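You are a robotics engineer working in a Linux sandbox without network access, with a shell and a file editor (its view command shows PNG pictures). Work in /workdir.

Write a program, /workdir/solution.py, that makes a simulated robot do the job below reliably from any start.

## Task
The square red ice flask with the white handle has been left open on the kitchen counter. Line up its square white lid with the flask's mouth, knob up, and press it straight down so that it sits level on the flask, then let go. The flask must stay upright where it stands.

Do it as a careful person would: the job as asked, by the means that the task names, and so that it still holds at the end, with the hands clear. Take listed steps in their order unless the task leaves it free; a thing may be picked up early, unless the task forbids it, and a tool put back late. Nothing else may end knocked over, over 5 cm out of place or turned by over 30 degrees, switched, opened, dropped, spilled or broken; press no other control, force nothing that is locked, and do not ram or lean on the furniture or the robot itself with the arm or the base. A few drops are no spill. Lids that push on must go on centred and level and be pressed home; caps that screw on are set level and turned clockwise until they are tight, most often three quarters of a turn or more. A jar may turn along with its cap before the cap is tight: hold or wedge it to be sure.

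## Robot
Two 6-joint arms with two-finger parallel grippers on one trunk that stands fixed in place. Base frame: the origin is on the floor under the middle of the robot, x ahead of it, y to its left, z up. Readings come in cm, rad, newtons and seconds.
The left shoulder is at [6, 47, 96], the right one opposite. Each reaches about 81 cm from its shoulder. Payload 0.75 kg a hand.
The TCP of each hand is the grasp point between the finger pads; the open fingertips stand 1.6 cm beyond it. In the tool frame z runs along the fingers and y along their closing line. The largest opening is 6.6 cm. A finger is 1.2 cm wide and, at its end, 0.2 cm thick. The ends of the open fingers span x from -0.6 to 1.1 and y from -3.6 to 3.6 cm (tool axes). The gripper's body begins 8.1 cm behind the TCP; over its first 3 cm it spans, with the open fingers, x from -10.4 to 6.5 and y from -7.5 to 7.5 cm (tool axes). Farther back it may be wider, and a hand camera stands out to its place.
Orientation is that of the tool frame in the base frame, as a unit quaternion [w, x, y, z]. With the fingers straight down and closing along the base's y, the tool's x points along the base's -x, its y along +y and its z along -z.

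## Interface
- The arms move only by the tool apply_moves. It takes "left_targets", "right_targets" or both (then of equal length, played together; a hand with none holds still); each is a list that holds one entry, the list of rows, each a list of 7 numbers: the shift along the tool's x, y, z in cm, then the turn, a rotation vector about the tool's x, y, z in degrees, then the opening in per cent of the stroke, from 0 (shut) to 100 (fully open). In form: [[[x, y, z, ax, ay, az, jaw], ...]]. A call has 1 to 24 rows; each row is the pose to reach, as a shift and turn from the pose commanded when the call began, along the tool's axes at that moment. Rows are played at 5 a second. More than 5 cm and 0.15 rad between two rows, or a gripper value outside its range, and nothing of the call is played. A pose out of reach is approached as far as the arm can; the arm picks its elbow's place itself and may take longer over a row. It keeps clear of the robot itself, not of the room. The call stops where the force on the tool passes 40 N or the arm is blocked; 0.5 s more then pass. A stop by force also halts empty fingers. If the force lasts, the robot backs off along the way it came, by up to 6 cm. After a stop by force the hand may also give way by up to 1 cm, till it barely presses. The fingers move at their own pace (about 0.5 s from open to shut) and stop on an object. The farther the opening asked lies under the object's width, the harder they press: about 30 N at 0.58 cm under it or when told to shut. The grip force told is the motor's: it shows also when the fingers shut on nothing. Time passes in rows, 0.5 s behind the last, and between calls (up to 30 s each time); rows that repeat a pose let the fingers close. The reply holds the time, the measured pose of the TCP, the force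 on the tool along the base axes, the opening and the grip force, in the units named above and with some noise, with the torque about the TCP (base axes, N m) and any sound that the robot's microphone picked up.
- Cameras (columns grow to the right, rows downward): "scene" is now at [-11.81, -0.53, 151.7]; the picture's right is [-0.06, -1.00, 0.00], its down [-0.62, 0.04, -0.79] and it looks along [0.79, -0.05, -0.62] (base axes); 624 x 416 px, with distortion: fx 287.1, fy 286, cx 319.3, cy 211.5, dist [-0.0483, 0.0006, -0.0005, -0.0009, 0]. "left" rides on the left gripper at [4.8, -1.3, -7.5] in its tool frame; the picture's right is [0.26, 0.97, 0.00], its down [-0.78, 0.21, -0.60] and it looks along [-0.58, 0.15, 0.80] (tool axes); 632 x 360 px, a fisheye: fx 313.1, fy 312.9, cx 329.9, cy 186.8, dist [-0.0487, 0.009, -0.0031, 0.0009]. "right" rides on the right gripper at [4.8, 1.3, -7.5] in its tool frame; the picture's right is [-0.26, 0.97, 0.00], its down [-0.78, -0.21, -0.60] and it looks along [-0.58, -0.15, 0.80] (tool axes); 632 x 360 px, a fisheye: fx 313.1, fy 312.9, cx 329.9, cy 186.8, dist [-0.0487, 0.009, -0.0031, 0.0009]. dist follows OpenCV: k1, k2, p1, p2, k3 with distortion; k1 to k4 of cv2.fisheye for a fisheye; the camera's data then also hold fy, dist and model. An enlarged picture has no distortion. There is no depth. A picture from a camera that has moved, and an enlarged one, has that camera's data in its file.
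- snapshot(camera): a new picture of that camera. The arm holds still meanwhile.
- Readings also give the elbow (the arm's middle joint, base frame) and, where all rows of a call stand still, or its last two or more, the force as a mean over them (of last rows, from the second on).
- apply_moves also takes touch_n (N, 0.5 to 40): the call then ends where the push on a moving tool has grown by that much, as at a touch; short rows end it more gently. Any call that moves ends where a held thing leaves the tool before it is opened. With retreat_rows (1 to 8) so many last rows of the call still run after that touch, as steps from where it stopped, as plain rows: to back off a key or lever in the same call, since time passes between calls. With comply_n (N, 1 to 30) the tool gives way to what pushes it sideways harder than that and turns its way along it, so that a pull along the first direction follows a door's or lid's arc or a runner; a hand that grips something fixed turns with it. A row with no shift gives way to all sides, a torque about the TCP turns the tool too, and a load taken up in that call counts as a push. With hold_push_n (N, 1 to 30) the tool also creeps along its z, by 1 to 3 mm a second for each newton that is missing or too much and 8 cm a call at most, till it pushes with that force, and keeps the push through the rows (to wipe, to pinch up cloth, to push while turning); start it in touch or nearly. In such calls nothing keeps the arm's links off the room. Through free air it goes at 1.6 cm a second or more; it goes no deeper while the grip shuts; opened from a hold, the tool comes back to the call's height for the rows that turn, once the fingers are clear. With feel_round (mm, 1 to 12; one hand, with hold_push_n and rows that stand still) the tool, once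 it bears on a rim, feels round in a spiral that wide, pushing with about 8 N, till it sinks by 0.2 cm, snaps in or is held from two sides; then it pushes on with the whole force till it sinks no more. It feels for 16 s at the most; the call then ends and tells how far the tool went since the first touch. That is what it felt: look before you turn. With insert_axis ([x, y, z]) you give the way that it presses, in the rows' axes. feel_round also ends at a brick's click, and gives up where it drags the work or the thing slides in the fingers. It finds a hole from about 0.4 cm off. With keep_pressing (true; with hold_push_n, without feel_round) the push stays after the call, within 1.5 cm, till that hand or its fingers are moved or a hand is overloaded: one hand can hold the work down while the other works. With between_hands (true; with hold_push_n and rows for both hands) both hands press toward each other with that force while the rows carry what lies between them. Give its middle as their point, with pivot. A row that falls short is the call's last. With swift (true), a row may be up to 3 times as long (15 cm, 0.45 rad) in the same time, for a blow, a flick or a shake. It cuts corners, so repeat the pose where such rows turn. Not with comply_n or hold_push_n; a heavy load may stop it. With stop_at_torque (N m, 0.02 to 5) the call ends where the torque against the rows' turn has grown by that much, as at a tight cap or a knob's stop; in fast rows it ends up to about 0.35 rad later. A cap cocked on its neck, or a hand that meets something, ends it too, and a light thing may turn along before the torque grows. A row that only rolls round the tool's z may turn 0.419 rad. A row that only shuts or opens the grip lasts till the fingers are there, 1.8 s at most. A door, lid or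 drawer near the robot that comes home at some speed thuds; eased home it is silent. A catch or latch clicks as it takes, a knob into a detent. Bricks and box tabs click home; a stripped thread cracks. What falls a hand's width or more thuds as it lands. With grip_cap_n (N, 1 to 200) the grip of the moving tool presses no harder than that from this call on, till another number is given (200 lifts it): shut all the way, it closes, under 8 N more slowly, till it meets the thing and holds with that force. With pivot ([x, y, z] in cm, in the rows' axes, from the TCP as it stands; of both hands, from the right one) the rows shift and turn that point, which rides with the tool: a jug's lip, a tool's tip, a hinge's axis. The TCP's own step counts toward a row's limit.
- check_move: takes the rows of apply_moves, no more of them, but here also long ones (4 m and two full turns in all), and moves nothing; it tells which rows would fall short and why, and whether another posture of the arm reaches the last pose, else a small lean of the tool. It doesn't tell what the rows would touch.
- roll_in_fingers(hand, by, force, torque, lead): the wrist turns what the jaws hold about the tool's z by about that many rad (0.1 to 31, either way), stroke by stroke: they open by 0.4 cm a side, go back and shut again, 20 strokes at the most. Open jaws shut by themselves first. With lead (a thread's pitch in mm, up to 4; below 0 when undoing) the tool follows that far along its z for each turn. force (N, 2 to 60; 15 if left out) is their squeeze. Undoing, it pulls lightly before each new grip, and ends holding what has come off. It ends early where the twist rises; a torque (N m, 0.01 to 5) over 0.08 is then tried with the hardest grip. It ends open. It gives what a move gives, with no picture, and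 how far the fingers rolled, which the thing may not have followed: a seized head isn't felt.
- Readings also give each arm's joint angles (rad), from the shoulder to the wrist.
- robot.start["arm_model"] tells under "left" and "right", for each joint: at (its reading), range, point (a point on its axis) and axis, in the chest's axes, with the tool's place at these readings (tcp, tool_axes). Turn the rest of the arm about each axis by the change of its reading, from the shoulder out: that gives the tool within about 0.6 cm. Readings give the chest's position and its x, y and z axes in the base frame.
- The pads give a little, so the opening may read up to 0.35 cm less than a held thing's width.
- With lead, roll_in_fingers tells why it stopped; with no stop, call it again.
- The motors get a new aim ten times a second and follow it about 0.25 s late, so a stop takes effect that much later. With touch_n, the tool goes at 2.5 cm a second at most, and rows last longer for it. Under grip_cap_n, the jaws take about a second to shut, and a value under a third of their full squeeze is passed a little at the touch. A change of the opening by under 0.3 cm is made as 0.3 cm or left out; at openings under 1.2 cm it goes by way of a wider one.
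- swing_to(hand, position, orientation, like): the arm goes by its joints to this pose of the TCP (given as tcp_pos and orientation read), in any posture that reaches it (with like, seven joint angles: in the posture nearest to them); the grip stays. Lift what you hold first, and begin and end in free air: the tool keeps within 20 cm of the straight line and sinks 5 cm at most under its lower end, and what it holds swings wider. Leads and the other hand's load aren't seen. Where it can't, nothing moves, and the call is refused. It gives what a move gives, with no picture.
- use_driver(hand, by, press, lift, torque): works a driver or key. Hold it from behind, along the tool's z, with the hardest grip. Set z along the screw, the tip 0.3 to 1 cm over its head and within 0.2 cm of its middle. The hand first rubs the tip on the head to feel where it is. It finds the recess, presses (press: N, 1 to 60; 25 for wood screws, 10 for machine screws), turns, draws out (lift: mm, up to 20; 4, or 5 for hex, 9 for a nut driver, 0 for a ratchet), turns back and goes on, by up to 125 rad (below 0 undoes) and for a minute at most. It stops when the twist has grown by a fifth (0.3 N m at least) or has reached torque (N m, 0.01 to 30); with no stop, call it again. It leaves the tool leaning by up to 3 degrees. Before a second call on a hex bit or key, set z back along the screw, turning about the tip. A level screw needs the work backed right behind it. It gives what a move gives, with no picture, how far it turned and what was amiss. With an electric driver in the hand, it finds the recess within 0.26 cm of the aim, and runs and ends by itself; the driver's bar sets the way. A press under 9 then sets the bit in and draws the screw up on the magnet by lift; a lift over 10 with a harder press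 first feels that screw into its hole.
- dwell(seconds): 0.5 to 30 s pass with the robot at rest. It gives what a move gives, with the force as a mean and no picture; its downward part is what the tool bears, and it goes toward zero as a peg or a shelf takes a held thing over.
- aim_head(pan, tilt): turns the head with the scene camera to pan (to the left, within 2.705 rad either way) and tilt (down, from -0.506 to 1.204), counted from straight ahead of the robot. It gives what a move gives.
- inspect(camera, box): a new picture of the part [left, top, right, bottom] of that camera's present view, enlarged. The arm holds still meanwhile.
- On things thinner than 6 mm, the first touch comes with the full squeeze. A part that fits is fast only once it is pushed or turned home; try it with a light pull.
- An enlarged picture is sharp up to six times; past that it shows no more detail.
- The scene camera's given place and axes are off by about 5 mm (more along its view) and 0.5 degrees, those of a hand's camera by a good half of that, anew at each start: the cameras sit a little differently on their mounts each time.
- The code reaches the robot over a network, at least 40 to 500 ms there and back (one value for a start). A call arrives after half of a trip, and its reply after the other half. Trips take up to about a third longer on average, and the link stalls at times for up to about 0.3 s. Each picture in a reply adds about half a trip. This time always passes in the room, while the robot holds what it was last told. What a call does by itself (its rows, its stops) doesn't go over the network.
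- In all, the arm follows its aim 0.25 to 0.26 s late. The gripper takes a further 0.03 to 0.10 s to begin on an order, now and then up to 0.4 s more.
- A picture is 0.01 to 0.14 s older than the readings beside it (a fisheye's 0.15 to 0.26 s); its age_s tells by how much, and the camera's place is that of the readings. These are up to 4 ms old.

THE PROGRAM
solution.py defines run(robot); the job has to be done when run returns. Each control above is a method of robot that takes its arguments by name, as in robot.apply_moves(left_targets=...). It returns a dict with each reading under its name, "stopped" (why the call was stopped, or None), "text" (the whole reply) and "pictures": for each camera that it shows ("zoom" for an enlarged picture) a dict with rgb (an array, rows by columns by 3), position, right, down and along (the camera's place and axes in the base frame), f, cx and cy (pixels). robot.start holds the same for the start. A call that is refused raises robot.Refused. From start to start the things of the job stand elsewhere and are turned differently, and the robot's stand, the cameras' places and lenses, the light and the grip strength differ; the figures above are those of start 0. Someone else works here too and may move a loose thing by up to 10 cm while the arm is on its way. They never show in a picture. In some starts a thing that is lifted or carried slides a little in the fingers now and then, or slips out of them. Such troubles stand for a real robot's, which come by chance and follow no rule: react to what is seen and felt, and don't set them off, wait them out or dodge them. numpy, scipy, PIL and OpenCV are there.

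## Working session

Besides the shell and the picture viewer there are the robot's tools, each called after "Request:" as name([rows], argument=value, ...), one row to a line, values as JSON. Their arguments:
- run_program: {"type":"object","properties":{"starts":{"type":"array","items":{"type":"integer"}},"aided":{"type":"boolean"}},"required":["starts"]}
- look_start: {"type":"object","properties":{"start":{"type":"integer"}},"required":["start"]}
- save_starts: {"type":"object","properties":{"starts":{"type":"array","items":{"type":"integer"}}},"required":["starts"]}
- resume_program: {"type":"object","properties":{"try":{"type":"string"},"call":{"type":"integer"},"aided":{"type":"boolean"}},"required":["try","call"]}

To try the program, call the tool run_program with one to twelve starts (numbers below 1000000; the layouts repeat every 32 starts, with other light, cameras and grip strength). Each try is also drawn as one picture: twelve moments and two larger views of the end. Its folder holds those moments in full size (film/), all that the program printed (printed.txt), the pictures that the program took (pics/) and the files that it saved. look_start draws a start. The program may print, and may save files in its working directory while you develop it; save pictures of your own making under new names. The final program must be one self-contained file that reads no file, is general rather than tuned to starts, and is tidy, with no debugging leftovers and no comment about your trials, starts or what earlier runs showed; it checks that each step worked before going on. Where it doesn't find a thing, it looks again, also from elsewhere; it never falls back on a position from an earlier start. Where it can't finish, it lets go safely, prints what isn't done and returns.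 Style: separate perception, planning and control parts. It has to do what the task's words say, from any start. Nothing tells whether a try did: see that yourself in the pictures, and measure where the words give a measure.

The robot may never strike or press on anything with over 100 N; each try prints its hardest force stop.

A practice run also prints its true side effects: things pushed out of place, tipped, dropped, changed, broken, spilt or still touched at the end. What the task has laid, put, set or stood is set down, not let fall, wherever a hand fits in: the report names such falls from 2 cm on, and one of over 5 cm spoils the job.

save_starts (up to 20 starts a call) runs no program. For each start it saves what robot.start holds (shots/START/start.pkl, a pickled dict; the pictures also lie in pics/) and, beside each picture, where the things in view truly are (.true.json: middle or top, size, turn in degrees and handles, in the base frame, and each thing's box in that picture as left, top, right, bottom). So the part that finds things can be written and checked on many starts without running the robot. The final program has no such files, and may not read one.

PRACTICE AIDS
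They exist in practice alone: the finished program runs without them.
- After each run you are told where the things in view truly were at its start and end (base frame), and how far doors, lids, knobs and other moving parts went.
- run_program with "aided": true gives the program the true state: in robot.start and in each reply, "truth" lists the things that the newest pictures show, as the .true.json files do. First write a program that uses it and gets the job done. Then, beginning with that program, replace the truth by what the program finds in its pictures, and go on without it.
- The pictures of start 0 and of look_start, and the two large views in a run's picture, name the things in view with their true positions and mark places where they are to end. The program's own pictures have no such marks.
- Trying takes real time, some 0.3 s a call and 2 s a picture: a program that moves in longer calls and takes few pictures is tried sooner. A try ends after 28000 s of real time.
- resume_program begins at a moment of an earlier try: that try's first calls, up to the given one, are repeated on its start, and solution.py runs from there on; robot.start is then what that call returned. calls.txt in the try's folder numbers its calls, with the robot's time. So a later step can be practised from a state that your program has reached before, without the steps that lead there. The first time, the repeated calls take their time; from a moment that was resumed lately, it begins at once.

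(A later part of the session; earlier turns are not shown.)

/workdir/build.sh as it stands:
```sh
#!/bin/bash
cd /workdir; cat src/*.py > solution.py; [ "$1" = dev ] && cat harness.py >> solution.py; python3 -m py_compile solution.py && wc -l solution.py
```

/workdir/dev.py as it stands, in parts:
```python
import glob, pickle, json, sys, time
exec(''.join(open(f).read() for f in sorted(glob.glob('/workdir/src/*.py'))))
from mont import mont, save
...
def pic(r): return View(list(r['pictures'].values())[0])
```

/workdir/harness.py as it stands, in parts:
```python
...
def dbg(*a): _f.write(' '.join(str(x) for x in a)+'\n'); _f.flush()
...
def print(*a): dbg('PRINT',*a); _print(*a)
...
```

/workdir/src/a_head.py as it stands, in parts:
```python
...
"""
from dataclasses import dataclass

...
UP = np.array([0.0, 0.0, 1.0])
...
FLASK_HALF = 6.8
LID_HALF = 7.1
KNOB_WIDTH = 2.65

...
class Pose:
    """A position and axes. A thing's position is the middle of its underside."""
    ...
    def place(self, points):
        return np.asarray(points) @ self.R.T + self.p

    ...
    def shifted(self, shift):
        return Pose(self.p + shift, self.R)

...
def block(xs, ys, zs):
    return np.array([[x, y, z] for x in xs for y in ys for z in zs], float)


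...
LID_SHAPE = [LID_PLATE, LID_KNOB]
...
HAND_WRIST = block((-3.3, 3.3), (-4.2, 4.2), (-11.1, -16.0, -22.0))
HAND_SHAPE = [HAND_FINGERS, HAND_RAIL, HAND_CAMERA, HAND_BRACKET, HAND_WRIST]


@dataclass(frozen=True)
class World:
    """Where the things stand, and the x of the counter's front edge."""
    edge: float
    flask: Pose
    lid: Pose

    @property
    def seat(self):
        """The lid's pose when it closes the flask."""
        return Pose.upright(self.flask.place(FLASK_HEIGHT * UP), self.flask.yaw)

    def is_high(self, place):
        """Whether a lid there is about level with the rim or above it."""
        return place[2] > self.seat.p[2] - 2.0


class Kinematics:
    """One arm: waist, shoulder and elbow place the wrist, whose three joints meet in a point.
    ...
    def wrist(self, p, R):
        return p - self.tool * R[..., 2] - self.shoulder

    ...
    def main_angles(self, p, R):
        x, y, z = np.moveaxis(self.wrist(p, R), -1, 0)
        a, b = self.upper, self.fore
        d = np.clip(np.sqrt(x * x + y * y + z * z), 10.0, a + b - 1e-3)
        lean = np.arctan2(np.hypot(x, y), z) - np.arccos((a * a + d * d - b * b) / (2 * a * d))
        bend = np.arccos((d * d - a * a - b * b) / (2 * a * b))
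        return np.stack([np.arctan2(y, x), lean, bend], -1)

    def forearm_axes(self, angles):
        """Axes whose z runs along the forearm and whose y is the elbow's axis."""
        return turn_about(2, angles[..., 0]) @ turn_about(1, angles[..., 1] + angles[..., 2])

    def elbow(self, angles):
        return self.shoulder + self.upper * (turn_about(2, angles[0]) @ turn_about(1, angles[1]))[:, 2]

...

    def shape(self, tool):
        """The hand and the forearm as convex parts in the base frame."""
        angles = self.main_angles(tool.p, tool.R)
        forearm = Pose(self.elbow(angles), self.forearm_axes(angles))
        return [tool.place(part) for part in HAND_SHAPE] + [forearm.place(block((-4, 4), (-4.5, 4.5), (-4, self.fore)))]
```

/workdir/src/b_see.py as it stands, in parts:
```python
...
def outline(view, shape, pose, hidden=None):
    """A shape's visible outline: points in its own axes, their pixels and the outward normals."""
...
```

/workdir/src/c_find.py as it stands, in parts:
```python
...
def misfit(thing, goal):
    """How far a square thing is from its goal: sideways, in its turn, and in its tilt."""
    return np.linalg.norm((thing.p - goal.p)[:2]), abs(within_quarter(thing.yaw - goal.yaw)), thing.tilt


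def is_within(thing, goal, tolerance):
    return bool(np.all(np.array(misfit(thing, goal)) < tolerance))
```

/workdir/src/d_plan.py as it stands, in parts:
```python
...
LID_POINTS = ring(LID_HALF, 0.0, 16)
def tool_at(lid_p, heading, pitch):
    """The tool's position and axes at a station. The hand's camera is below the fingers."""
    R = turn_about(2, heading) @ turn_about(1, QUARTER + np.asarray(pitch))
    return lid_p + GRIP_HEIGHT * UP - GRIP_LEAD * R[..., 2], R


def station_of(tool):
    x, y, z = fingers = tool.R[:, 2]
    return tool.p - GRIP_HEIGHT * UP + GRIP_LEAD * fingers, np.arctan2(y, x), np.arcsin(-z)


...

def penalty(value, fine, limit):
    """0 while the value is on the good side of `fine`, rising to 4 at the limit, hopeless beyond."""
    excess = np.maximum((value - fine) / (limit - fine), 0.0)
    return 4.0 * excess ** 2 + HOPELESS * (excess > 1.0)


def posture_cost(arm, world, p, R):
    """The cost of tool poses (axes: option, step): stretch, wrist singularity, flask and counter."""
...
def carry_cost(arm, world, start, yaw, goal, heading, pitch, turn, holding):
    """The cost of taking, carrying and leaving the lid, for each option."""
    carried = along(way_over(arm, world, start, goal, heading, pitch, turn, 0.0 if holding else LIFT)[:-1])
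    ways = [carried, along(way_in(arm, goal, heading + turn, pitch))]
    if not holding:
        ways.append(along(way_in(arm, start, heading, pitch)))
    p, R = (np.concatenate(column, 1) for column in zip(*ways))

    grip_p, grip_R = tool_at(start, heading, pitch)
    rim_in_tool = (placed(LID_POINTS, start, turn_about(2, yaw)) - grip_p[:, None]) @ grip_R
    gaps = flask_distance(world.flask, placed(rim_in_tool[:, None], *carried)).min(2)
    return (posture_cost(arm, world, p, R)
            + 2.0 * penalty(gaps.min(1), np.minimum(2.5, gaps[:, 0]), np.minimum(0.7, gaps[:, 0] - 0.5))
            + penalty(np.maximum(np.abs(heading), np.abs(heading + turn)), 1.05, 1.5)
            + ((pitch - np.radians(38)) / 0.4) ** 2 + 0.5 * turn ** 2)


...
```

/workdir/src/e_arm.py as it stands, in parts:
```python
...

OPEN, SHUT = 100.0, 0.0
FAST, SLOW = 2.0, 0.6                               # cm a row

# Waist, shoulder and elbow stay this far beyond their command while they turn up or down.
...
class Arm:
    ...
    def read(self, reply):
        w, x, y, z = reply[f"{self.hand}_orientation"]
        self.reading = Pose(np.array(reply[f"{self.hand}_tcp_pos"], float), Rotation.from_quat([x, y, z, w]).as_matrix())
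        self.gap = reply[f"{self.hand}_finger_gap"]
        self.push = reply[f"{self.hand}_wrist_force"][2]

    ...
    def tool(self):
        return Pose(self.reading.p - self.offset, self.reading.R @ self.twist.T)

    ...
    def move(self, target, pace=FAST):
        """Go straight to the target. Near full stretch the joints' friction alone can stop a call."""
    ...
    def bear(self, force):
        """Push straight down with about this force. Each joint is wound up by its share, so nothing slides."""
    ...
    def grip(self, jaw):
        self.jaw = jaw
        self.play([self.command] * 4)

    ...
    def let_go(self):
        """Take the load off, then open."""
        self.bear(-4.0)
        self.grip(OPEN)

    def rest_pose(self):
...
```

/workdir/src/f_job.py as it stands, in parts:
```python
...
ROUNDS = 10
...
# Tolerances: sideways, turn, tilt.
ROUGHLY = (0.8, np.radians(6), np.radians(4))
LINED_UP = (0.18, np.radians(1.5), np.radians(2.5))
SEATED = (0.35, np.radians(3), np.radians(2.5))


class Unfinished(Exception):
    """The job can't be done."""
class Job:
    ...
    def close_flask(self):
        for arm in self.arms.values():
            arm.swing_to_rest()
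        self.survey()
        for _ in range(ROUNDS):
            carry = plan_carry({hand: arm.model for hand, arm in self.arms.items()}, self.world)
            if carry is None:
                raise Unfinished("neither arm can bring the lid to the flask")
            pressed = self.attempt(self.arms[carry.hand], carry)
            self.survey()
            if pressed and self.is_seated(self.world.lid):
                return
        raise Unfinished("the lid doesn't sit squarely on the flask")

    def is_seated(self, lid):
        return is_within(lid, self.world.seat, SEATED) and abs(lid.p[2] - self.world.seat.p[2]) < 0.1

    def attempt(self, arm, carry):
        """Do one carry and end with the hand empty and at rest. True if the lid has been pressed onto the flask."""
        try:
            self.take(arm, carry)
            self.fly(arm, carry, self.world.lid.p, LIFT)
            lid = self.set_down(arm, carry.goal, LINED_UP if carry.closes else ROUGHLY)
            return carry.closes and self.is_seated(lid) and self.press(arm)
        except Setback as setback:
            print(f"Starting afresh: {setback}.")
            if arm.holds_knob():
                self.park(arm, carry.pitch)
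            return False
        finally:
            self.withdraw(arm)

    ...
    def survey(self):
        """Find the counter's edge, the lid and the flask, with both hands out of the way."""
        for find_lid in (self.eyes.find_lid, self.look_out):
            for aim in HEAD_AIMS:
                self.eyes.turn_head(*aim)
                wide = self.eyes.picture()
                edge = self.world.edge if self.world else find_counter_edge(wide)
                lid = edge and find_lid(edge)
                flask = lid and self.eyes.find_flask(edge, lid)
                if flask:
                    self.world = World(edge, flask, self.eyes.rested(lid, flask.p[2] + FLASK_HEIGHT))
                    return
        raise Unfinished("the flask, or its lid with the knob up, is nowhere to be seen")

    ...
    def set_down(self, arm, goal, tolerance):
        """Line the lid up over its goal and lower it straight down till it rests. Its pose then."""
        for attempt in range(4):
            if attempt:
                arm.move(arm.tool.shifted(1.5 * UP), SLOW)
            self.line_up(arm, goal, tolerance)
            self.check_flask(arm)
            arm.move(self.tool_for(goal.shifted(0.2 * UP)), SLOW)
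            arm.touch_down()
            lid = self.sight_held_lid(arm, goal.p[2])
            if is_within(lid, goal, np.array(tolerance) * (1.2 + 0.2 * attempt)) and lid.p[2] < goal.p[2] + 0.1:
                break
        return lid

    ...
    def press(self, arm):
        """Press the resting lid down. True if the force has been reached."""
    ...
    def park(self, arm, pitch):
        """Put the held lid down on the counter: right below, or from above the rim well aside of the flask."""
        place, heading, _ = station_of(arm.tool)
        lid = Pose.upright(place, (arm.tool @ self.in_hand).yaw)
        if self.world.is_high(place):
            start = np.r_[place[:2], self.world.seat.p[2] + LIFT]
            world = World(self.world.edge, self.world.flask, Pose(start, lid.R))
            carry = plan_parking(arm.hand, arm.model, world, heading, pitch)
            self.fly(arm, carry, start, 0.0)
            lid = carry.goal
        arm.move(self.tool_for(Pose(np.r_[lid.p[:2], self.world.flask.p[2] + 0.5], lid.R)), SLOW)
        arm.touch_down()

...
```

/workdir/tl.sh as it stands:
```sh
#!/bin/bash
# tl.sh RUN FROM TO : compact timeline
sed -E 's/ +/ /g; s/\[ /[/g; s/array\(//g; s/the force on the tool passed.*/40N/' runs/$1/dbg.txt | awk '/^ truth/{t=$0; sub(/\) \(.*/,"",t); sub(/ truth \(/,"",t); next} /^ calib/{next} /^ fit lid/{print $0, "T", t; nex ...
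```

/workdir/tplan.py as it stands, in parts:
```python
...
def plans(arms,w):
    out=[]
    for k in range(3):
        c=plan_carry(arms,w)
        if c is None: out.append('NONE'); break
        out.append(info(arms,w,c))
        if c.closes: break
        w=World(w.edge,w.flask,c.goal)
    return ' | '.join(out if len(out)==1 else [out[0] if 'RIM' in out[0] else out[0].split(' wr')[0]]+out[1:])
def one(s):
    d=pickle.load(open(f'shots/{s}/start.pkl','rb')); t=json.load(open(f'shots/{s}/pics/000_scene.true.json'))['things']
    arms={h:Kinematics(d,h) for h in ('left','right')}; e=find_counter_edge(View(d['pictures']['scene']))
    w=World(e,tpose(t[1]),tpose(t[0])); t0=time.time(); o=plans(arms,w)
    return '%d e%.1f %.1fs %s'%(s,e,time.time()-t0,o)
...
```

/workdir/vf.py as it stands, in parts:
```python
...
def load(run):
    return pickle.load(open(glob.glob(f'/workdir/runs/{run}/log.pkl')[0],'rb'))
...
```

```bash
cd /workdir && ./tl.sh 015_start6 1 740 | grep -E 'SURVEY|PLAN|PRINT|bear (12|-4)|grip 100|!!' | cut -c1-150 | head -60
```

```text
SURVEY edge 49.4 flask [58.57 -21.68 84.61] yaw 42.6 tilt 0.1 lid [55.56 1.28 84.73] yaw -11.5 tilt 0.2 misfit [23.19 35.98 0.17]
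PLAN right head 26 pitch 31 turn -36 goal [58.57 -21.72 99.61] yaw -47.4 tilt 0.0 closes True cost 0.4
PRINT Starting afresh: the lid isn't where it was.
SURVEY edge 49.4 flask [58.58 -21.67 84.61] yaw 42.5 tilt 0.2 lid [63.4 -2.8 84.77] yaw -12.2 tilt 0.2 misfit [19.52 35.29 0.16]
PLAN right head 8 pitch 28 turn -35 goal [58.58 -21.72 99.61] yaw -47.5 tilt 0.0 closes True cost 10.2
 bear 12.0 #51 t102 r p[58.36 -21.64 103.94] wr 54.0 F[-5.6, -4.7, 15.0] gap 2.65 True
 bear -4.0 #54 t108 r p[58.37 -21.56 103.9 ] wr 53.8 F[-0.2, 1.1, 2.1] gap 2.65 True
 grip 100.0 #55 t110 r p[58.43 -21.62 103.93] wr 53.8 F[5.6, 6.9, 4.1] gap 6.55
SURVEY edge 49.4 flask [58.61 -21.62 84.61] yaw 42.4 tilt 0.1 lid [58.96 -21.13 99.61] yaw 42.1 tilt 0.2 misfit [0.64 0.32 0.21]
PLAN right head 60 pitch 35 turn 0 goal [58.61 -21.66 99.61] yaw 42.4 tilt 0.0 closes True cost 0.1
 bear 12.0 #92 t175 r p[58.75 -21.9 104.07] wr 51.0 F[5.6, 1.3, 19.4] gap 2.65 True
 bear -4.0 #95 t182 r p[58.73 -21.85 104.03] wr 50.8 F[4.5, 1.5, 3.5] gap 2.65 True
 grip 100.0 #96 t184 r p[58.71 -21.84 104.06] wr 50.8 F[-7.8, -1.0, -2.8] gap 6.55
SURVEY edge 49.4 flask [58.61 -21.62 84.61] yaw 42.4 tilt 0.2 lid [58.98 -21.77 99.61] yaw 42.7 tilt 0.1 misfit [0.39 0.3 0.1 ]
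PLAN right head 59 pitch 35 turn -0 goal [58.61 -21.66 99.61] yaw 42.4 tilt 0.0 closes True cost 0.1
 bear 12.0 #153 t278 r p[58.52 -21.71 104.06] wr 51.0 F[4.4, -0.1, 19.4] gap 2.65 True
 bear -4.0 #156 t284 r p[58.54 -21.63 103.99] wr 50.8 F[-8.6, -0.8, -3.5] gap 2.65 True
 grip 100.0 #157 t286 r p[58.51 -21.59 104.04] wr 50.8 F[4.2, 0.5, 2.2] gap 6.60
SURVEY edge 49.4 flask [58.64 -21.63 84.61] yaw 42.4 tilt 0.2 lid [59.27 -21.95 99.61] yaw 43.0 tilt 0.7 misfit [0.7 0.61 0.7 ]
PLAN right head 59 pitch 35 turn -1 goal [58.63 -21.67 99.61] yaw 42.4 tilt 0.0 closes True cost 0.1
 bear 12.0 #191 t345 r p[58.48 -21.73 104.03] wr 50.7 F[10.4, 0.9, 20.7] gap 2.65 True
 bear -4.0 #194 t352 r p[58.49 -21.66 103.97] wr 50.5 F[6.0, 2.7, 2.3] gap 2.65 True
 grip 100.0 #195 t354 r p[58.48 -21.63 104.02] wr 50.5 F[5.7, 1.8, 1.9] gap 6.60
SURVEY edge 49.4 flask [58.66 -21.63 84.61] yaw 42.3 tilt 0.2 lid [59.38 -22.1 99.61] yaw 43.1 tilt 1.0 misfit [0.84 0.77 1.03]
PLAN right head 59 pitch 35 turn -1 goal [58.66 -21.67 99.61] yaw 42.3 tilt 0.0 closes True cost 0.1
 bear 12.0 #233 t420 r p[58.56 -21.87 104.02] wr 50.5 F[5.7, -0.1, 19.1] gap 2.65 True
 bear -4.0 #236 t426 r p[58.58 -21.83 104.01] wr 50.4 F[-0.8, -0.2, 1.6] gap 2.65 True
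 grip 100.0 #237 t428 r p[58.55 -21.83 104.04] wr 50.5 F[-13.6, -1.3, -3.9] gap 6.60
SURVEY edge 49.4 flask [58.64 -21.6 84.61] yaw 42.3 tilt 0.1 lid [58.9 -21.89 99.61] yaw 42.9 tilt 0.1 misfit [0.37 0.65 0.11]
PLAN right head 59 pitch 35 turn -1 goal [58.64 -21.64 99.61] yaw 42.3 tilt 0.0 closes True cost 0.1
 bear 12.0 #282 t504 r p[58.92 -21.68 104.06] wr 51.0 F[3.5, -0.3, 19.2] gap 2.65 True
 bear -4.0 #285 t511 r p[58.94 -21.64 104.02] wr 50.9 F[-3.7, -1.0, -1.2] gap 2.65 True
 grip 100.0 #286 t513 r p[58.93 -21.6 104.06] wr 50.9 F[-2.1, 0.0, 1.6] gap 6.60
SURVEY edge 49.4 flask [58.67 -21.6 84.61] yaw 42.3 tilt 0.1 lid [59.18 -21.71 99.61] yaw 42.7 tilt 0.1 misfit [0.52 0.48 0.15]
PLAN right head 59 pitch 35 turn -0 goal [58.66 -21.64 99.61] yaw 42.3 tilt 0.0 closes True cost 0.1
 bear 12.0 #322 t575 r p[58.72 -21.74 104.03] wr 50.9 F[-6.9, -2.2, 13.2] gap 2.65 True
 bear -4.0 #325 t582 r p[58.73 -21.67 103.97] wr 50.7 F[7.5, 1.7, 3.1] gap 2.65 True
 grip 100.0 #326 t584 r p[58.68 -21.57 104.03] wr 50.7 F[6.0, 1.4, 1.5] gap 6.55
SURVEY edge 49.4 flask [58.67 -21.6 84.61] yaw 42.3 tilt 0.2 lid [60.21 -22.48 99.61] yaw 40.6 tilt 0.5 misfit [1.76 1.66 0.47]
PLAN right head 58 pitch 35 turn 2 goal [58.67 -21.64 99.61] yaw 42.3 tilt 0.0 closes True cost 0.1
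 bear 12.0 #394 t692 r p[58.57 -21.82 104.04] wr 50.0 F[0.8, -1.3, 17.2] gap 2.65 True
 bear -4.0 #397 t699 r p[58.62 -21.77 104. ] wr 50.0 F[-5.6, -0.3, -1.0] gap 2.65 True
 grip 100.0 #398 t701 r p[58.63 -21.78 104.04] wr 50.0 F[-14.2, -2.4, -4.0] gap 6.55
SURVEY edge 49.4 flask [58.69 -21.59 84.61] yaw 42.3 tilt 0.2 lid [58.99 -21.93 99.61] yaw 42.0 tilt 0.2 misfit [0.42 0.26 0.16]
PLAN right head 59 pitch 35 turn 0 goal [58.68 -21.63 99.61] yaw 42.3 tilt 0.0 closes True cost 0.1
 bear 12.0 #448 t783 r p[58.89 -21.79 104.01] wr 51.1 F[-7.2, -2.7, 15.1] gap 2.65 True
 bear -4.0 #452 t791 r p[58.91 -21.73 103.95] wr 50.9 F[-5.2, -0.2, -1.5] gap 2.65 True
 grip 100.0 #453 t793 r p[58.89 -21.65 104.04] wr 51.0 F[-4.6, 0.1, -1.1] gap 6.55
SURVEY edge 49.4 flask [58.76 -21.61 84.61] yaw 42.3 tilt 0.2 lid [59.63 -21.92 99.61] yaw 43.1 tilt 1.0 misfit [0.92 0.76 1.01]
```

```bash
cd /workdir && for s in 0 14 20; do echo start $s; cat runs/015_start$s/exp.txt; done; grep -A3 'grip 52' runs/015_start0/dbg.txt runs/015_start14/dbg.txt runs/015_start20/dbg.txt | grep -v truth | cut -c1-200 | head -30
```

```text
start 0
S0 push 0 0.1/0.0 0.0/0.0 0.2/0.0 0.0/0.0 total 0.22
S1 push 29 0.1/0.0 0.1/0.5 0.1/-0.5 0.0/0.0 total 0.32
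S2 push 29 0.0/0.0 0.1/0.0 0.1/0.0 0.0/0.0 0.0/0.0 0.0/0.0 total 0.14
S3 push 29 0.0/0.0 0.3/0.8 0.1/-0.8 0.0/0.0 0.0/0.0 0.0/0.0 total 0.36
S0 push 32 0.1/0.0 0.1/0.1 0.0/-0.1 0.0/0.0 total 0.14
S1 push 32 0.1/0.0 0.2/0.7 0.1/-0.7 0.0/0.0 total 0.32
S2 push 34 0.0/0.0 0.1/0.0 0.0/0.0 0.0/0.0 0.0/0.0 0.0/0.0 total 0.14
S3 push 30 0.1/0.0 0.1/0.5 0.1/-0.5 0.0/0.0 0.0/0.0 0.0/0.0 total 0.28
start 14
S1 push 33 0.1/0.0 0.1/0.0 0.0/-0.0 0.0/0.0 total 0.22
S2 push 30 0.0/0.0 0.1/0.0 0.0/0.0 0.0/0.0 0.0/0.0 0.0/0.0 total 0.14
S3 push 32 0.0/0.0 0.1/0.3 0.0/-0.3 0.0/0.0 0.0/0.0 0.0/0.0 total 0.14
S0 push 30 0.1/0.0 0.0/0.0 0.0/-0.0 0.0/0.0 total 0.14
S1 push 34 0.1/0.0 0.2/0.5 0.1/-0.5 0.0/0.0 total 0.42
S2 push 31 0.0/0.0 0.1/0.0 0.1/0.0 0.0/0.0 0.0/0.0 0.0/0.0 total 0.20
S3 push 35 0.1/0.0 0.1/0.2 0.1/-0.2 0.0/0.0 0.0/0.0 0.0/0.0 total 0.28
start 20
S0 push 30 0.0/0.0 0.1/0.0 0.2/0.0 0.0/0.0 total 0.28
S1 push 31 0.0/0.0 0.1/0.1 0.1/-0.1 0.0/0.0 total 0.20
S2 push 32 0.1/0.0 0.0/0.0 0.1/0.0 0.0/0.0 0.0/0.0 0.0/0.0 total 0.10
S3 push 29 0.0/0.0 0.1/0.2 0.1/-0.2 0.0/0.0 0.0/0.0 0.0/0.0 total 0.20
S0 push 32 0.0/0.0 0.0/0.0 0.3/0.0 0.0/0.0 total 0.28
S1 push 32 0.0/0.0 0.1/0.2 0.0/-0.2 0.0/0.0 total 0.14
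S2 push 29 0.0/0.0 0.1/0.0 0.1/-0.0 0.1/0.0 0.0/0.0 0.0/0.0 total 0.10
S3 push 33 0.1/0.0 0.2/0.1 0.0/-0.1 0.0/0.0 0.0/0.0 0.0/0.0 total 0.14
runs/015_start0/dbg.txt:  grip 52.0 #219 t390 r p[ 66.72 -15.   104.11] wr 53.8 F[-9.8, -5.4, -0.4] gap 3.44
runs/015_start0/dbg.txt-  move #221 t392 r p[ 66.8  -15.03 105.57] wr 54.5 F[-3.3, -2.5, -7.9] gap 3.44 miss [ 0.08 -0.03 -0.34] [-0.3  0.2  0. ]
--
runs/015_start0/dbg.txt:  grip 52.0 #264 t466 r p[ 67.14 -15.02 104.85] wr 54.4 F[-8.7, -5.1, -5.6] gap 3.44
runs/015_start0/dbg.txt-  move #266 t468 r p[ 67.28 -15.02 106.71] wr 55.1 F[-5.0, -1.6, -8.2] gap 3.44 miss [0.14 0.   0.06] [ 0.1 -0.1 -0.2]
--
runs/015_start0/dbg.txt:  grip 52.0 #398 t692 r p[ 67.18 -15.07 104.1 ] wr 54.1 F[-6.6, -3.9, 0.3] gap 3.44
runs/015_start0/dbg.txt-  move #400 t694 r p[ 67.26 -15.03 105.76] wr 54.8 F[-4.4, -3.2, -8.7] gap 3.44 miss [ 0.08  0.04 -0.14] [-0.3  0.1 -0.2]
--
runs/015_start0/dbg.txt:  grip 52.0 #446 t770 r p[ 66.73 -14.87 104.79] wr 54.5 F[-4.1, -2.9, -3.7] gap 3.44
runs/015_start0/dbg.txt-  move #448 t772 r p[ 66.89 -14.86 106.81] wr 55.3 F[-5.2, -2.5, -8.8] gap 3.44 miss [0.16 0.01 0.22] [ 0.2 -0.4 -0.2]
--
runs/015_start14/dbg.txt:  grip 52.0 #165 t264 r p[ 56.6   -6.41 104.35] wr 54.0 F[-4.7, -5.6, 0.5] gap 3.44
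runs/015_start14/dbg.txt-  move #167 t266 r p[ 56.67  -6.41 105.81] wr 54.7 F[-1.2, -1.9, -7.9] gap 3.44 miss [ 0.07  0.   -0.34] [-0.3  0.2 -0.3]
--
runs/015_start14/dbg.txt:  grip 52.0 #211 t330 r p[ 56.88  -6.67 104.79] wr 54.0 F[-2.0, -2.0, -2.9] gap 3.44
runs/015_start14/dbg.txt-  move #213 t332 r p[ 57.04  -6.63 106.57] wr 54.8 F[-3.4, -1.8, -8.3] gap 3.44 miss [ 0.16  0.04 -0.02] [-0.1 -0.2 -0.1]
--
runs/015_start14/dbg.txt:  grip 52.0 #336 t512 r p[ 56.97  -6.22 104.36] wr 54.0 F[-9.7, -5.0, -1.8] gap 3.48
runs/015_start14/dbg.txt-  move #338 t514 r p[ 57.12  -6.18 105.94] wr 54.7 F[-2.9, -2.6, -7.9] gap 3.48 miss [ 0.15  0.04 -0.22] [-0.1  0.  -0. ]
--
runs/015_start14/dbg.txt:  grip 52.0 #380 t574 r p[ 56.89  -5.99 104.69] wr 53.5 F[-6.7, -6.0, -6.3] gap 3.48
runs/015_start14/dbg.txt-  move #382 t576 r p[ 57.06  -5.93 106.36] wr 54.3 F[-1.1, -2.7, -7.4] gap 3.48 miss [ 0.17  0.06 -0.13] [-0.  -0.1 -0.2]
--
runs/015_start20/dbg.txt:  grip 52.0 #153 t176 r p[ 66.61 -20.37 103.55] wr 51.6 F[-1.8, 0.5, 1.4] gap 3.47
runs/015_start20/dbg.txt-  move #155 t178 r p[ 66.7  -20.46 104.85] wr 52.3 F[-1.4, -1.1, -9.3] gap 3.47 miss [ 0.09 -0.09 -0.5 ] [-0.3  0.3 -0.1]
--
runs/015_start20/dbg.txt:  grip 52.0 #195 t220 r p[ 66.82 -20.37 103.75] wr 51.9 F[-0.5, -0.4, -4.8] gap 3.47
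runs/015_start20/dbg.txt-  move #197 t222 r p[ 66.74 -20.25 105.24] wr 52.5 F[-2.4, 0.6, -10.1] gap 3.47 miss [-0.08  0.12 -0.31] [0.1 0.2 0.2]
--
```

```bash
cd /workdir && python3 - <<'EOF'
import re
def sub(f,a,b,n=1):
    s=open(f).read(); assert s.count(a)>=1,(f,a); assert n==0 or s.count(a)==n,(f,a,s.count(a)); open(f,'w').write(s.replace(a,b))
A,C,D,E,F=['src/'+x for x in ('a_head.py','c_find.py','d_plan.py','e_arm.py','f_job.py')]
sub(A,'LID_HALF = 7.1\n','LID_HALF = 7.115\n')
sub(A,'''    """Where the things stand, and the x of the counter's front edge."""
    edge: float
''','''    """The head camera's place, the x of the counter's front edge, and where the things stand."""
    eye: np.ndarray
    edge: float
''')
sub(A,'from dataclasses import dataclass','from dataclasses import dataclass, replace')
sub(A,'''    def shape(self, tool):
        """The hand and the forearm as convex parts in the base frame."""
        angles = self.main_angles(tool.p, tool.R)
        forearm = Pose(self.elbow(angles), self.forearm_axes(angles))
        return [tool.place(part) for part in HAND_SHAPE] + [forearm.place(block((-4, 4), (-4.5, 4.5), (-4, self.fore)))]
''','''    def forearm(self, p, R):
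        """The wrist's place and the forearm's axes, in which FOREARM_SHAPE is given."""
        return self.shoulder + self.wrist(p, R), self.forearm_axes(self.main_angles(p, R))

    def shape(self, tool):
        """The hand and the forearm as convex parts in the base frame."""
        return [tool.place(part) for part in HAND_SHAPE] + [Pose(*self.forearm(tool.p, tool.R)).place(FOREARM_SHAPE)]
''')
sub(A,'''HAND_BRACKET, HAND_WRIST]
''','''HAND_BRACKET, HAND_WRIST]
FOREARM_SHAPE = block((-4.0, 4.0), (-4.5, 4.5), (0.0, -34.0))
''')
sub(D,'''def penalty(value''','''def share_in_sight(arm, eye, lid_p, p, R):
    """How much of the lid's edge the hand and the forearm leave in the head camera's sight, for each option."""
    rays = LID_POINTS + lid_p[:, None] - eye
    hidden = np.zeros(rays.shape[:2], bool)
    for part, (origin, axes) in [(part, (p, R)) for part in HAND_SHAPE[1:]] + [(FOREARM_SHAPE, arm.forearm(p, R))]:
        local_eye = (eye - origin)[:, None] @ axes
        crossings = np.stack([(side - local_eye) / (rays @ axes + 1e-9) for side in (part.min(0), part.max(0))])
        hidden |= crossings.min(0).max(2) < np.minimum(crossings.max(0).min(2), 1.0)
    return 1.0 - hidden.mean(1)


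def penalty(value''')
EOF
cat > tv.py <<'EOF'
from dev import *
import re
for d in sorted(glob.glob('runs/013_*')+glob.glob('runs/015_start6')):
    log,fits=pickle.load(open(d+'/log.pkl','rb')); st=pickle.load(open('shots/%s/start.pkl'%d.split('start')[1],'rb'))
    vis={int(m[0]):int(m[1]) for m in re.findall(r'fit lid pic (\d+) sup \S+ vis (\d+)',open(d+'/dbg.txt').read())}
    out=[]; last=None
    for f in fits:
        if f['kind']!='lid' or f['spread'][2]!=0.6: continue
        r=[x for n,k,x in log[:f['pic']] if n=='apply_moves'][-1]; h=[list(k)[0] for n,k,x in log[:f['pic']] if n=='apply_moves'][-1].split('_')[0]
        w,x,y,z=r[h+'_orientation']; R=Rotation.from_quat([x,y,z,w]).as_matrix(); p=np.array(r[h+'_tcp_pos']); lp,hd,pt=station_of(Pose(p,R))
        if last is not None and abs(hd-last)<0.1: continue
        last=hd; v=pic(log[f['pic']][2])
        hid=np.unpackbits(f['hidden'])[:v.height*v.width].reshape(v.height,v.width)
        out.append('%s%.0f:%.2f/%.2f'%(h[0],np.degrees(hd),share_in_sight(Kinematics(st,h),v.position,lp[None],p[None],R[None])[0],len(outline(v,LID_SHAPE,Pose(*f['pose']),hid)[0])/len(outline(v,LID_SHAPE,Pose(*f['pose']))[0])))
    print(d[5:],*out)
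EOF
python3 tv.py
```

```text
013_start0 l-55:0.81/0.69 l-24:0.56/0.50 r29:0.50/0.59 r14:0.56/0.56 r28:0.62/0.74
013_start12 l-49:0.81/0.67 l-57:0.75/0.71 r38:0.56/0.49 r23:0.44/0.56
013_start14 l-59:0.81/0.60 r17:0.56/0.55
013_start17 l-33:0.69/0.64 l-51:0.69/0.63 r31:0.44/0.61 r37:0.56/0.60
013_start2 l-55:0.81/0.73 l-19:0.56/0.46 r28:0.50/0.51 r14:0.44/0.53
013_start20 r37:0.62/0.66 r19:0.62/0.71
013_start22 l-56:0.75/0.67 l-20:0.56/0.54 r30:0.56/0.41 r14:0.44/0.61
013_start3 l1:0.38/0.46 l-35:0.50/0.53 r46:0.62/0.65
013_start31 l-5:0.56/0.58 l6:0.31/0.20 r41:0.44/0.45 r17:0.44/0.53 r34:0.56/0.62
013_start8 l-48:0.75/0.59 r51:0.69/0.65
015_start6 r4:0.31/0.31 r-31:0.00/0.10 r64:1.00/0.74
```

```bash
cd /workdir && cat > ed.py <<'EOF'
def sub(f,a,b,n=1):
    s=open(f).read(); assert s.count(a)>=1,(f,a); assert n==0 or s.count(a)==n,(f,a,s.count(a)); open(f,'w').write(s.replace(a,b))
A,B,C,D,E,F=['/workdir/src/'+x for x in ('a_head.py','b_see.py','c_find.py','d_plan.py','e_arm.py','f_job.py')]
EOF
python3 - <<'EOF'
from ed import *
sub(D,'''    return (posture_cost(arm, world, p, R)
''','''    sight = share_in_sight(arm, world.eye, goal, *tool_at(goal, heading + turn, pitch))
    return (posture_cost(arm, world, p, R) + 2.0 * penalty(sight, 0.45, -0.01)
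''')
sub(E,'''OPEN, SHUT = 100.0, 0.0
FAST, SLOW = 2.0, 0.6                               # cm a row
''','''OPEN, AJAR, SHUT = 100.0, 52.0, 0.0     # per cent; ajar, the fingers just clear the knob
FAST, SLOW = 2.0, 0.6                   # cm a row
''')
sub(E,'''        """Take the load off, then open."""
        self.bear(-4.0)
        self.grip(OPEN)
''','''        """Take the load off and rise from the lid before opening wide, so that no finger drags it."""
        self.bear(-4.0)
        self.grip(AJAR)
        self.move(self.tool.shifted(1.8 * UP), SLOW)
        self.grip(OPEN)
''')
sub(F,'World(edge, flask, self.eyes.rested','World(wide.position, edge, flask, self.eyes.rested')
sub(F,'world = World(self.world.edge, self.world.flask, Pose(start, lid.R))','world = replace(self.world, lid=Pose(start, lid.R))')
sub('tplan.py','w=World(w.edge,w.flask,c.goal)','w=replace(w,lid=c.goal)')
sub('tplan.py','w=World(e,',"w=World(np.array(d['pictures']['scene']['position']),e,")
EOF
python3 tplan.py | cut -c1-200
```

```text
0 e55.6 1.4s l [4.  3.5] h-57(-26) p40 tip0 t31 c0.2 | r CLOSE h29(-14) p28 tip17 t-15 c1.6 wr [53.9 54.8 54.8 56.5 56.7 56.2 54.9 53.8]
1 e49.9 2.3s l [5.5 5. ] h-57(-22) p45 tip0 t39 c0.3 | r CLOSE h28(-18) p31 tip11 t-15 c0.8 wr [52.9 53.5 53.9 55.6 55.8 56.4 52.3 51.2]
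2 e50.2 8.1s l [5.5 8. ] h-57(-26) p45 tip0 t37 c0.3 | r CLOSE h26(-22) p25 tip20 t-14 c5.4 wr [55.9 56.5 55.9 57.5 57.7 56.5 50.2 49.1]
3 e49.3 2.2s l RIM3.5 h-5(22) p28 tip0 t-35 c2.0 wr [48.3 48.  47.6 49.1 49.4 53.4 56.9 55.9] | r CLOSE h51(10) p25 tip0 t-3 c1.3 wr [53.3 56.2 53.9 55.1 56.  56.2 56.5 55.5]
4 e49.5 3.6s l [5.5 9.5] h-1(30) p40 tip0 t-18 c0.1 | r CLOSE h39(-10) p28 tip20 t-5 c4.2 wr [54.3 55.5 55.5 57.3 57.5 56.7 56.8 55.8]
5 e49.2 2.6s l [7.  3.5] h15(34) p40 tip0 t-41 c0.3 | r CLOSE h31(-14) p31 tip9 t-6 c0.4 wr [51.7 52.5 52.9 54.6 54.9 55.9 53.1 52. ]
6 e49.7 0.2s r CLOSE h30(-14) p35 tip0 t-36 c0.5 wr [49.9 50.4 51.6 53.3 53.6 55.9 50.4 49.1]
7 e50.5 2.9s l [7.  0.5] h-63(-42) p40 tip0 t35 c0.3 | r CLOSE h29(-14) p35 tip6 t14 c0.5 wr [50.8 51.4 52.6 54.3 54.6 56.  50.1 48.8]
8 e55.1 2.6s l RIM4.5 h-53(-22) p22 tip0 t4 c17.3 wr [47.7 47.3 45.9 47.6 47.7 52.6 59.2 58.3] | r CLOSE h32(-6) p31 tip0 t-4 c0.2 wr [49.9 53.6 51.8 52.8 53.9 54.2 54.6 53.5]
9 e56.0 2.6s l [3. 8.] h-47(-22) p45 tip0 t12 c0.1 | r CLOSE h32(-14) p22 tip20 t-24 c8.3 wr [56.2 55.9 56.5 58.3 58.4 57.7 54.3 53.4]
10 e49.6 2.2s l [5.5 5. ] h-59(-26) p45 tip0 t9 c0.1 | r CLOSE h29(-18) p31 tip11 t25 c1.0 wr [52.7 53.3 53.7 55.4 55.6 56.1 53.  51.8]
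11 e49.7 1.9s l RIM2.5 h-49(-22) p28 tip0 t-3 c2.5 wr [46.2 45.6 45.1 46.6 46.9 51.2 57.3 56.3] | r CLOSE h31(-10) p28 tip3 t8 c1.5 wr [53.5 56.4 54.9 56.  57.1 56.2 57.  56. ]
12 e49.9 3.1s l [5.5 9.5] h-51(-22) p40 tip0 t-8 c0.0 | r CLOSE h39(-10) p25 tip20 t-15 c7.7 wr [54.6 55.8 55.2 57.1 57.2 56.7 57.9 56.9]
13 e50.9 2.4s l [7. 2.] h-50(-26) p40 tip0 t-10 c0.0 | r CLOSE h29(-14) p35 tip11 t-17 c0.6 wr [51.9 52.6 53.9 55.6 55.9 56.1 56.2 55.1]
14 e50.0 2.9s l RIM3.5 h-51(-22) p28 tip0 t-4 c1.8 wr [46.5 45.9 45.4 47.  47.2 52.2 56.8 55.8] | r CLOSE h19(-22) p35 tip0 t-3 c0.1 wr [50.9 53.9 52.9 53.6 54.8 54.9 55.  53.8]
15 e48.5 3.0s l [7.  6.5] h-49(-14) p40 tip0 t-10 c0.0 | r CLOSE h37(-10) p31 tip9 t-26 c1.0 wr [52.6 53.7 54.2 56.  56.2 56.  50.2 49. ]
16 e50.1 2.5s l [5.5 3.5] h-56(-22) p40 tip0 t-1 c0.0 | r CLOSE h24(-22) p35 tip11 t-16 c0.6 wr [53.  53.3 54.4 55.9 56.2 56.2 50.6 49.4]
17 e50.6 2.1s l RIM3.5 h-8(18) p28 tip0 t-17 c2.9 wr [47.2 47.  46.7 48.3 48.5 52.7 57.5 56.5] | r CLOSE h32(-10) p25 tip3 t7 c2.4 wr [54.  56.  54.8 55.9 56.9 56.2 57.  56.1]
18 e50.0 2.6s l RIM3.5 h1(26) p28 tip0 t-43 c2.5 wr [48.1 47.4 46.8 48.3 48.5 53.3 57.3 56.3] | r CLOSE h35(-6) p28 tip0 t7 c0.3 wr [51.3 55.1 52.5 53.6 54.7 54.7 55.  54. ]
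19 e48.9 3.6s l [7. 2.] h-35(2) p40 tip0 t-18 c0.2 | r CLOSE h22(-22) p31 tip0 t22 c0.2 wr [52.2 52.5 52.8 54.3 54.6 55.  46.3 45. ]
20 e50.8 0.1s r CLOSE h34(-10) p35 tip6 t-19 c0.8 wr [51.9 52.9 54.3 56.  56.3 56.4 53.3 52.1]
21 e49.6 3.9s l [4.  9.5] h-57(-26) p45 tip0 t37 c0.3 | r CLOSE h36(-14) p28 tip17 t-5 c1.8 wr [54.1 55.1 55.  56.8 57.  56.6 55.2 54.2]
22 e55.4 2.5s l [5.5 3.5] h-54(-26) p35 tip0 t-1 c0.0 | r CLOSE h33(-10) p28 tip20 t-15 c4.8 wr [54.2 55.3 55.3 57.1 57.3 56.4 58.  57. ]
23 e49.5 2.3s l [7.  3.5] h9(34) p40 tip0 t-36 c0.2 | r CLOSE h35(-10) p35 tip11 t3 c0.4 wr [51.4 52.3 53.6 55.3 55.7 56.  55.1 54. ]
24 e50.6 3.8s l [4. 8.] h-51(-26) p40 tip0 t-6 c0.0 | r CLOSE h27(-22) p22 tip17 t-14 c3.1 wr [55.2 55.8 54.7 56.4 56.5 56.6 54.3 53.4]
25 e49.0 4.1s l [4. 8.] h-56(-30) p45 tip0 t40 c0.3 | r CLOSE h31(-18) p28 tip14 t-5 c0.7 wr [53.4 54.1 54.  55.7 55.9 56.2 55.6 54.6]
26 e50.6 2.1s l [5.5 6.5] h14(30) p40 tip0 t-36 c0.2 | r CLOSE h25(-22) p25 tip17 t-14 c3.5 wr [55.2 55.7 55.1 56.7 56.9 56.4 50.1 49. ]
27 e48.2 4.9s l [5.5 9.5] h-8(26) p40 tip0 t-12 c0.0 | r CLOSE h36(-14) p28 tip17 t-15 c2.0 wr [54.1 55.1 55.1 56.8 57.  56.5 55.2 54.2]
28 e50.2 2.3s l [7. 2.] h-57(-26) p40 tip0 t40 c0.3 | r CLOSE h30(-14) p31 tip9 t-5 c0.5 wr [51.4 52.1 52.6 54.3 54.5 56.  53.3 52.2]
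29 e49.4 2.7s l [7.  0.5] h-47(-26) p40 tip0 t-13 c0.0 | r CLOSE h25(-18) p35 tip9 t4 c0.4 wr [50.8 51.2 52.3 53.9 54.2 55.9 55.7 54.6]
30 e49.9 4.3s l [4. 8.] h-59(-30) p40 tip0 t4 c0.0 | r CLOSE h27(-22) p25 tip14 t-14 c2.3 wr [54.8 55.4 54.7 56.3 56.5 56.5 50.3 49.2]
31 e51.9 2.4s l RIM4.5 h-40(-14) p25 tip0 t-9 c11.0 wr [43.3 42.8 41.8 43.6 43.8 51.  58.5 57.5] | r CLOSE h37(-2) p28 tip0 t-4 c0.8 wr [52.  56.  53.5 54.6 55.6 56.  56.3 55.3]
```

```bash
cd /workdir && python3 - <<'EOF'
from ed import *
sub(F,'''ROUGHLY = (0.8, np.radians(6), np.radians(4))
LINED_UP = (0.18, np.radians(1.5), np.radians(2.5))
SEATED = (0.35, np.radians(3), np.radians(2.5))
''','''ROUGHLY = np.array([0.8, np.radians(6), np.radians(4)])
LINED_UP = np.array([0.18, np.radians(1.5), np.radians(2.5)])
SEATED = np.array([0.35, np.radians(3), np.radians(2.5)])
''')
sub(F,'''        self.survey()
        for _ in range(ROUNDS):
''','''        self.survey()
        tolerance = SEATED
        for _ in range(ROUNDS):
''')
sub(F,'''            if pressed and self.is_seated(self.world.lid):
                return
        raise Unfinished("the lid doesn't sit squarely on the flask")

    def is_seated(self, lid):
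        return is_within(lid, self.world.seat, SEATED) and abs(lid.p[2] - self.world.seat.p[2]) < 0.1
''','''            if pressed:
                if rests_at(self.world.lid, self.world.seat, tolerance):
                    return
                tolerance = np.minimum(1.2 * tolerance, 1.5 * SEATED)
        raise Unfinished("the lid doesn't sit squarely on the flask")
''')
sub(F,'return carry.closes and self.is_seated(lid) and self.press(arm)','return carry.closes and rests_at(lid, carry.goal, ROUGHLY) and self.press(arm)')
sub(F,'if is_within(lid, goal, np.array(tolerance) * (1.2 + 0.2 * attempt)) and lid.p[2] < goal.p[2] + 0.1:','if rests_at(lid, goal, tolerance * (1.25 + 0.2 * attempt)):')
sub(C,'''    return bool(np.all(np.array(misfit(thing, goal)) < tolerance))
''','''    return bool(np.all(np.array(misfit(thing, goal)) < tolerance))


def rests_at(lid, goal, tolerance):
    return is_within(lid, goal, tolerance) and abs(lid.p[2] - goal.p[2]) < 0.1
''')
EOF
./build.sh dev
```

```text
1256 solution.py
```

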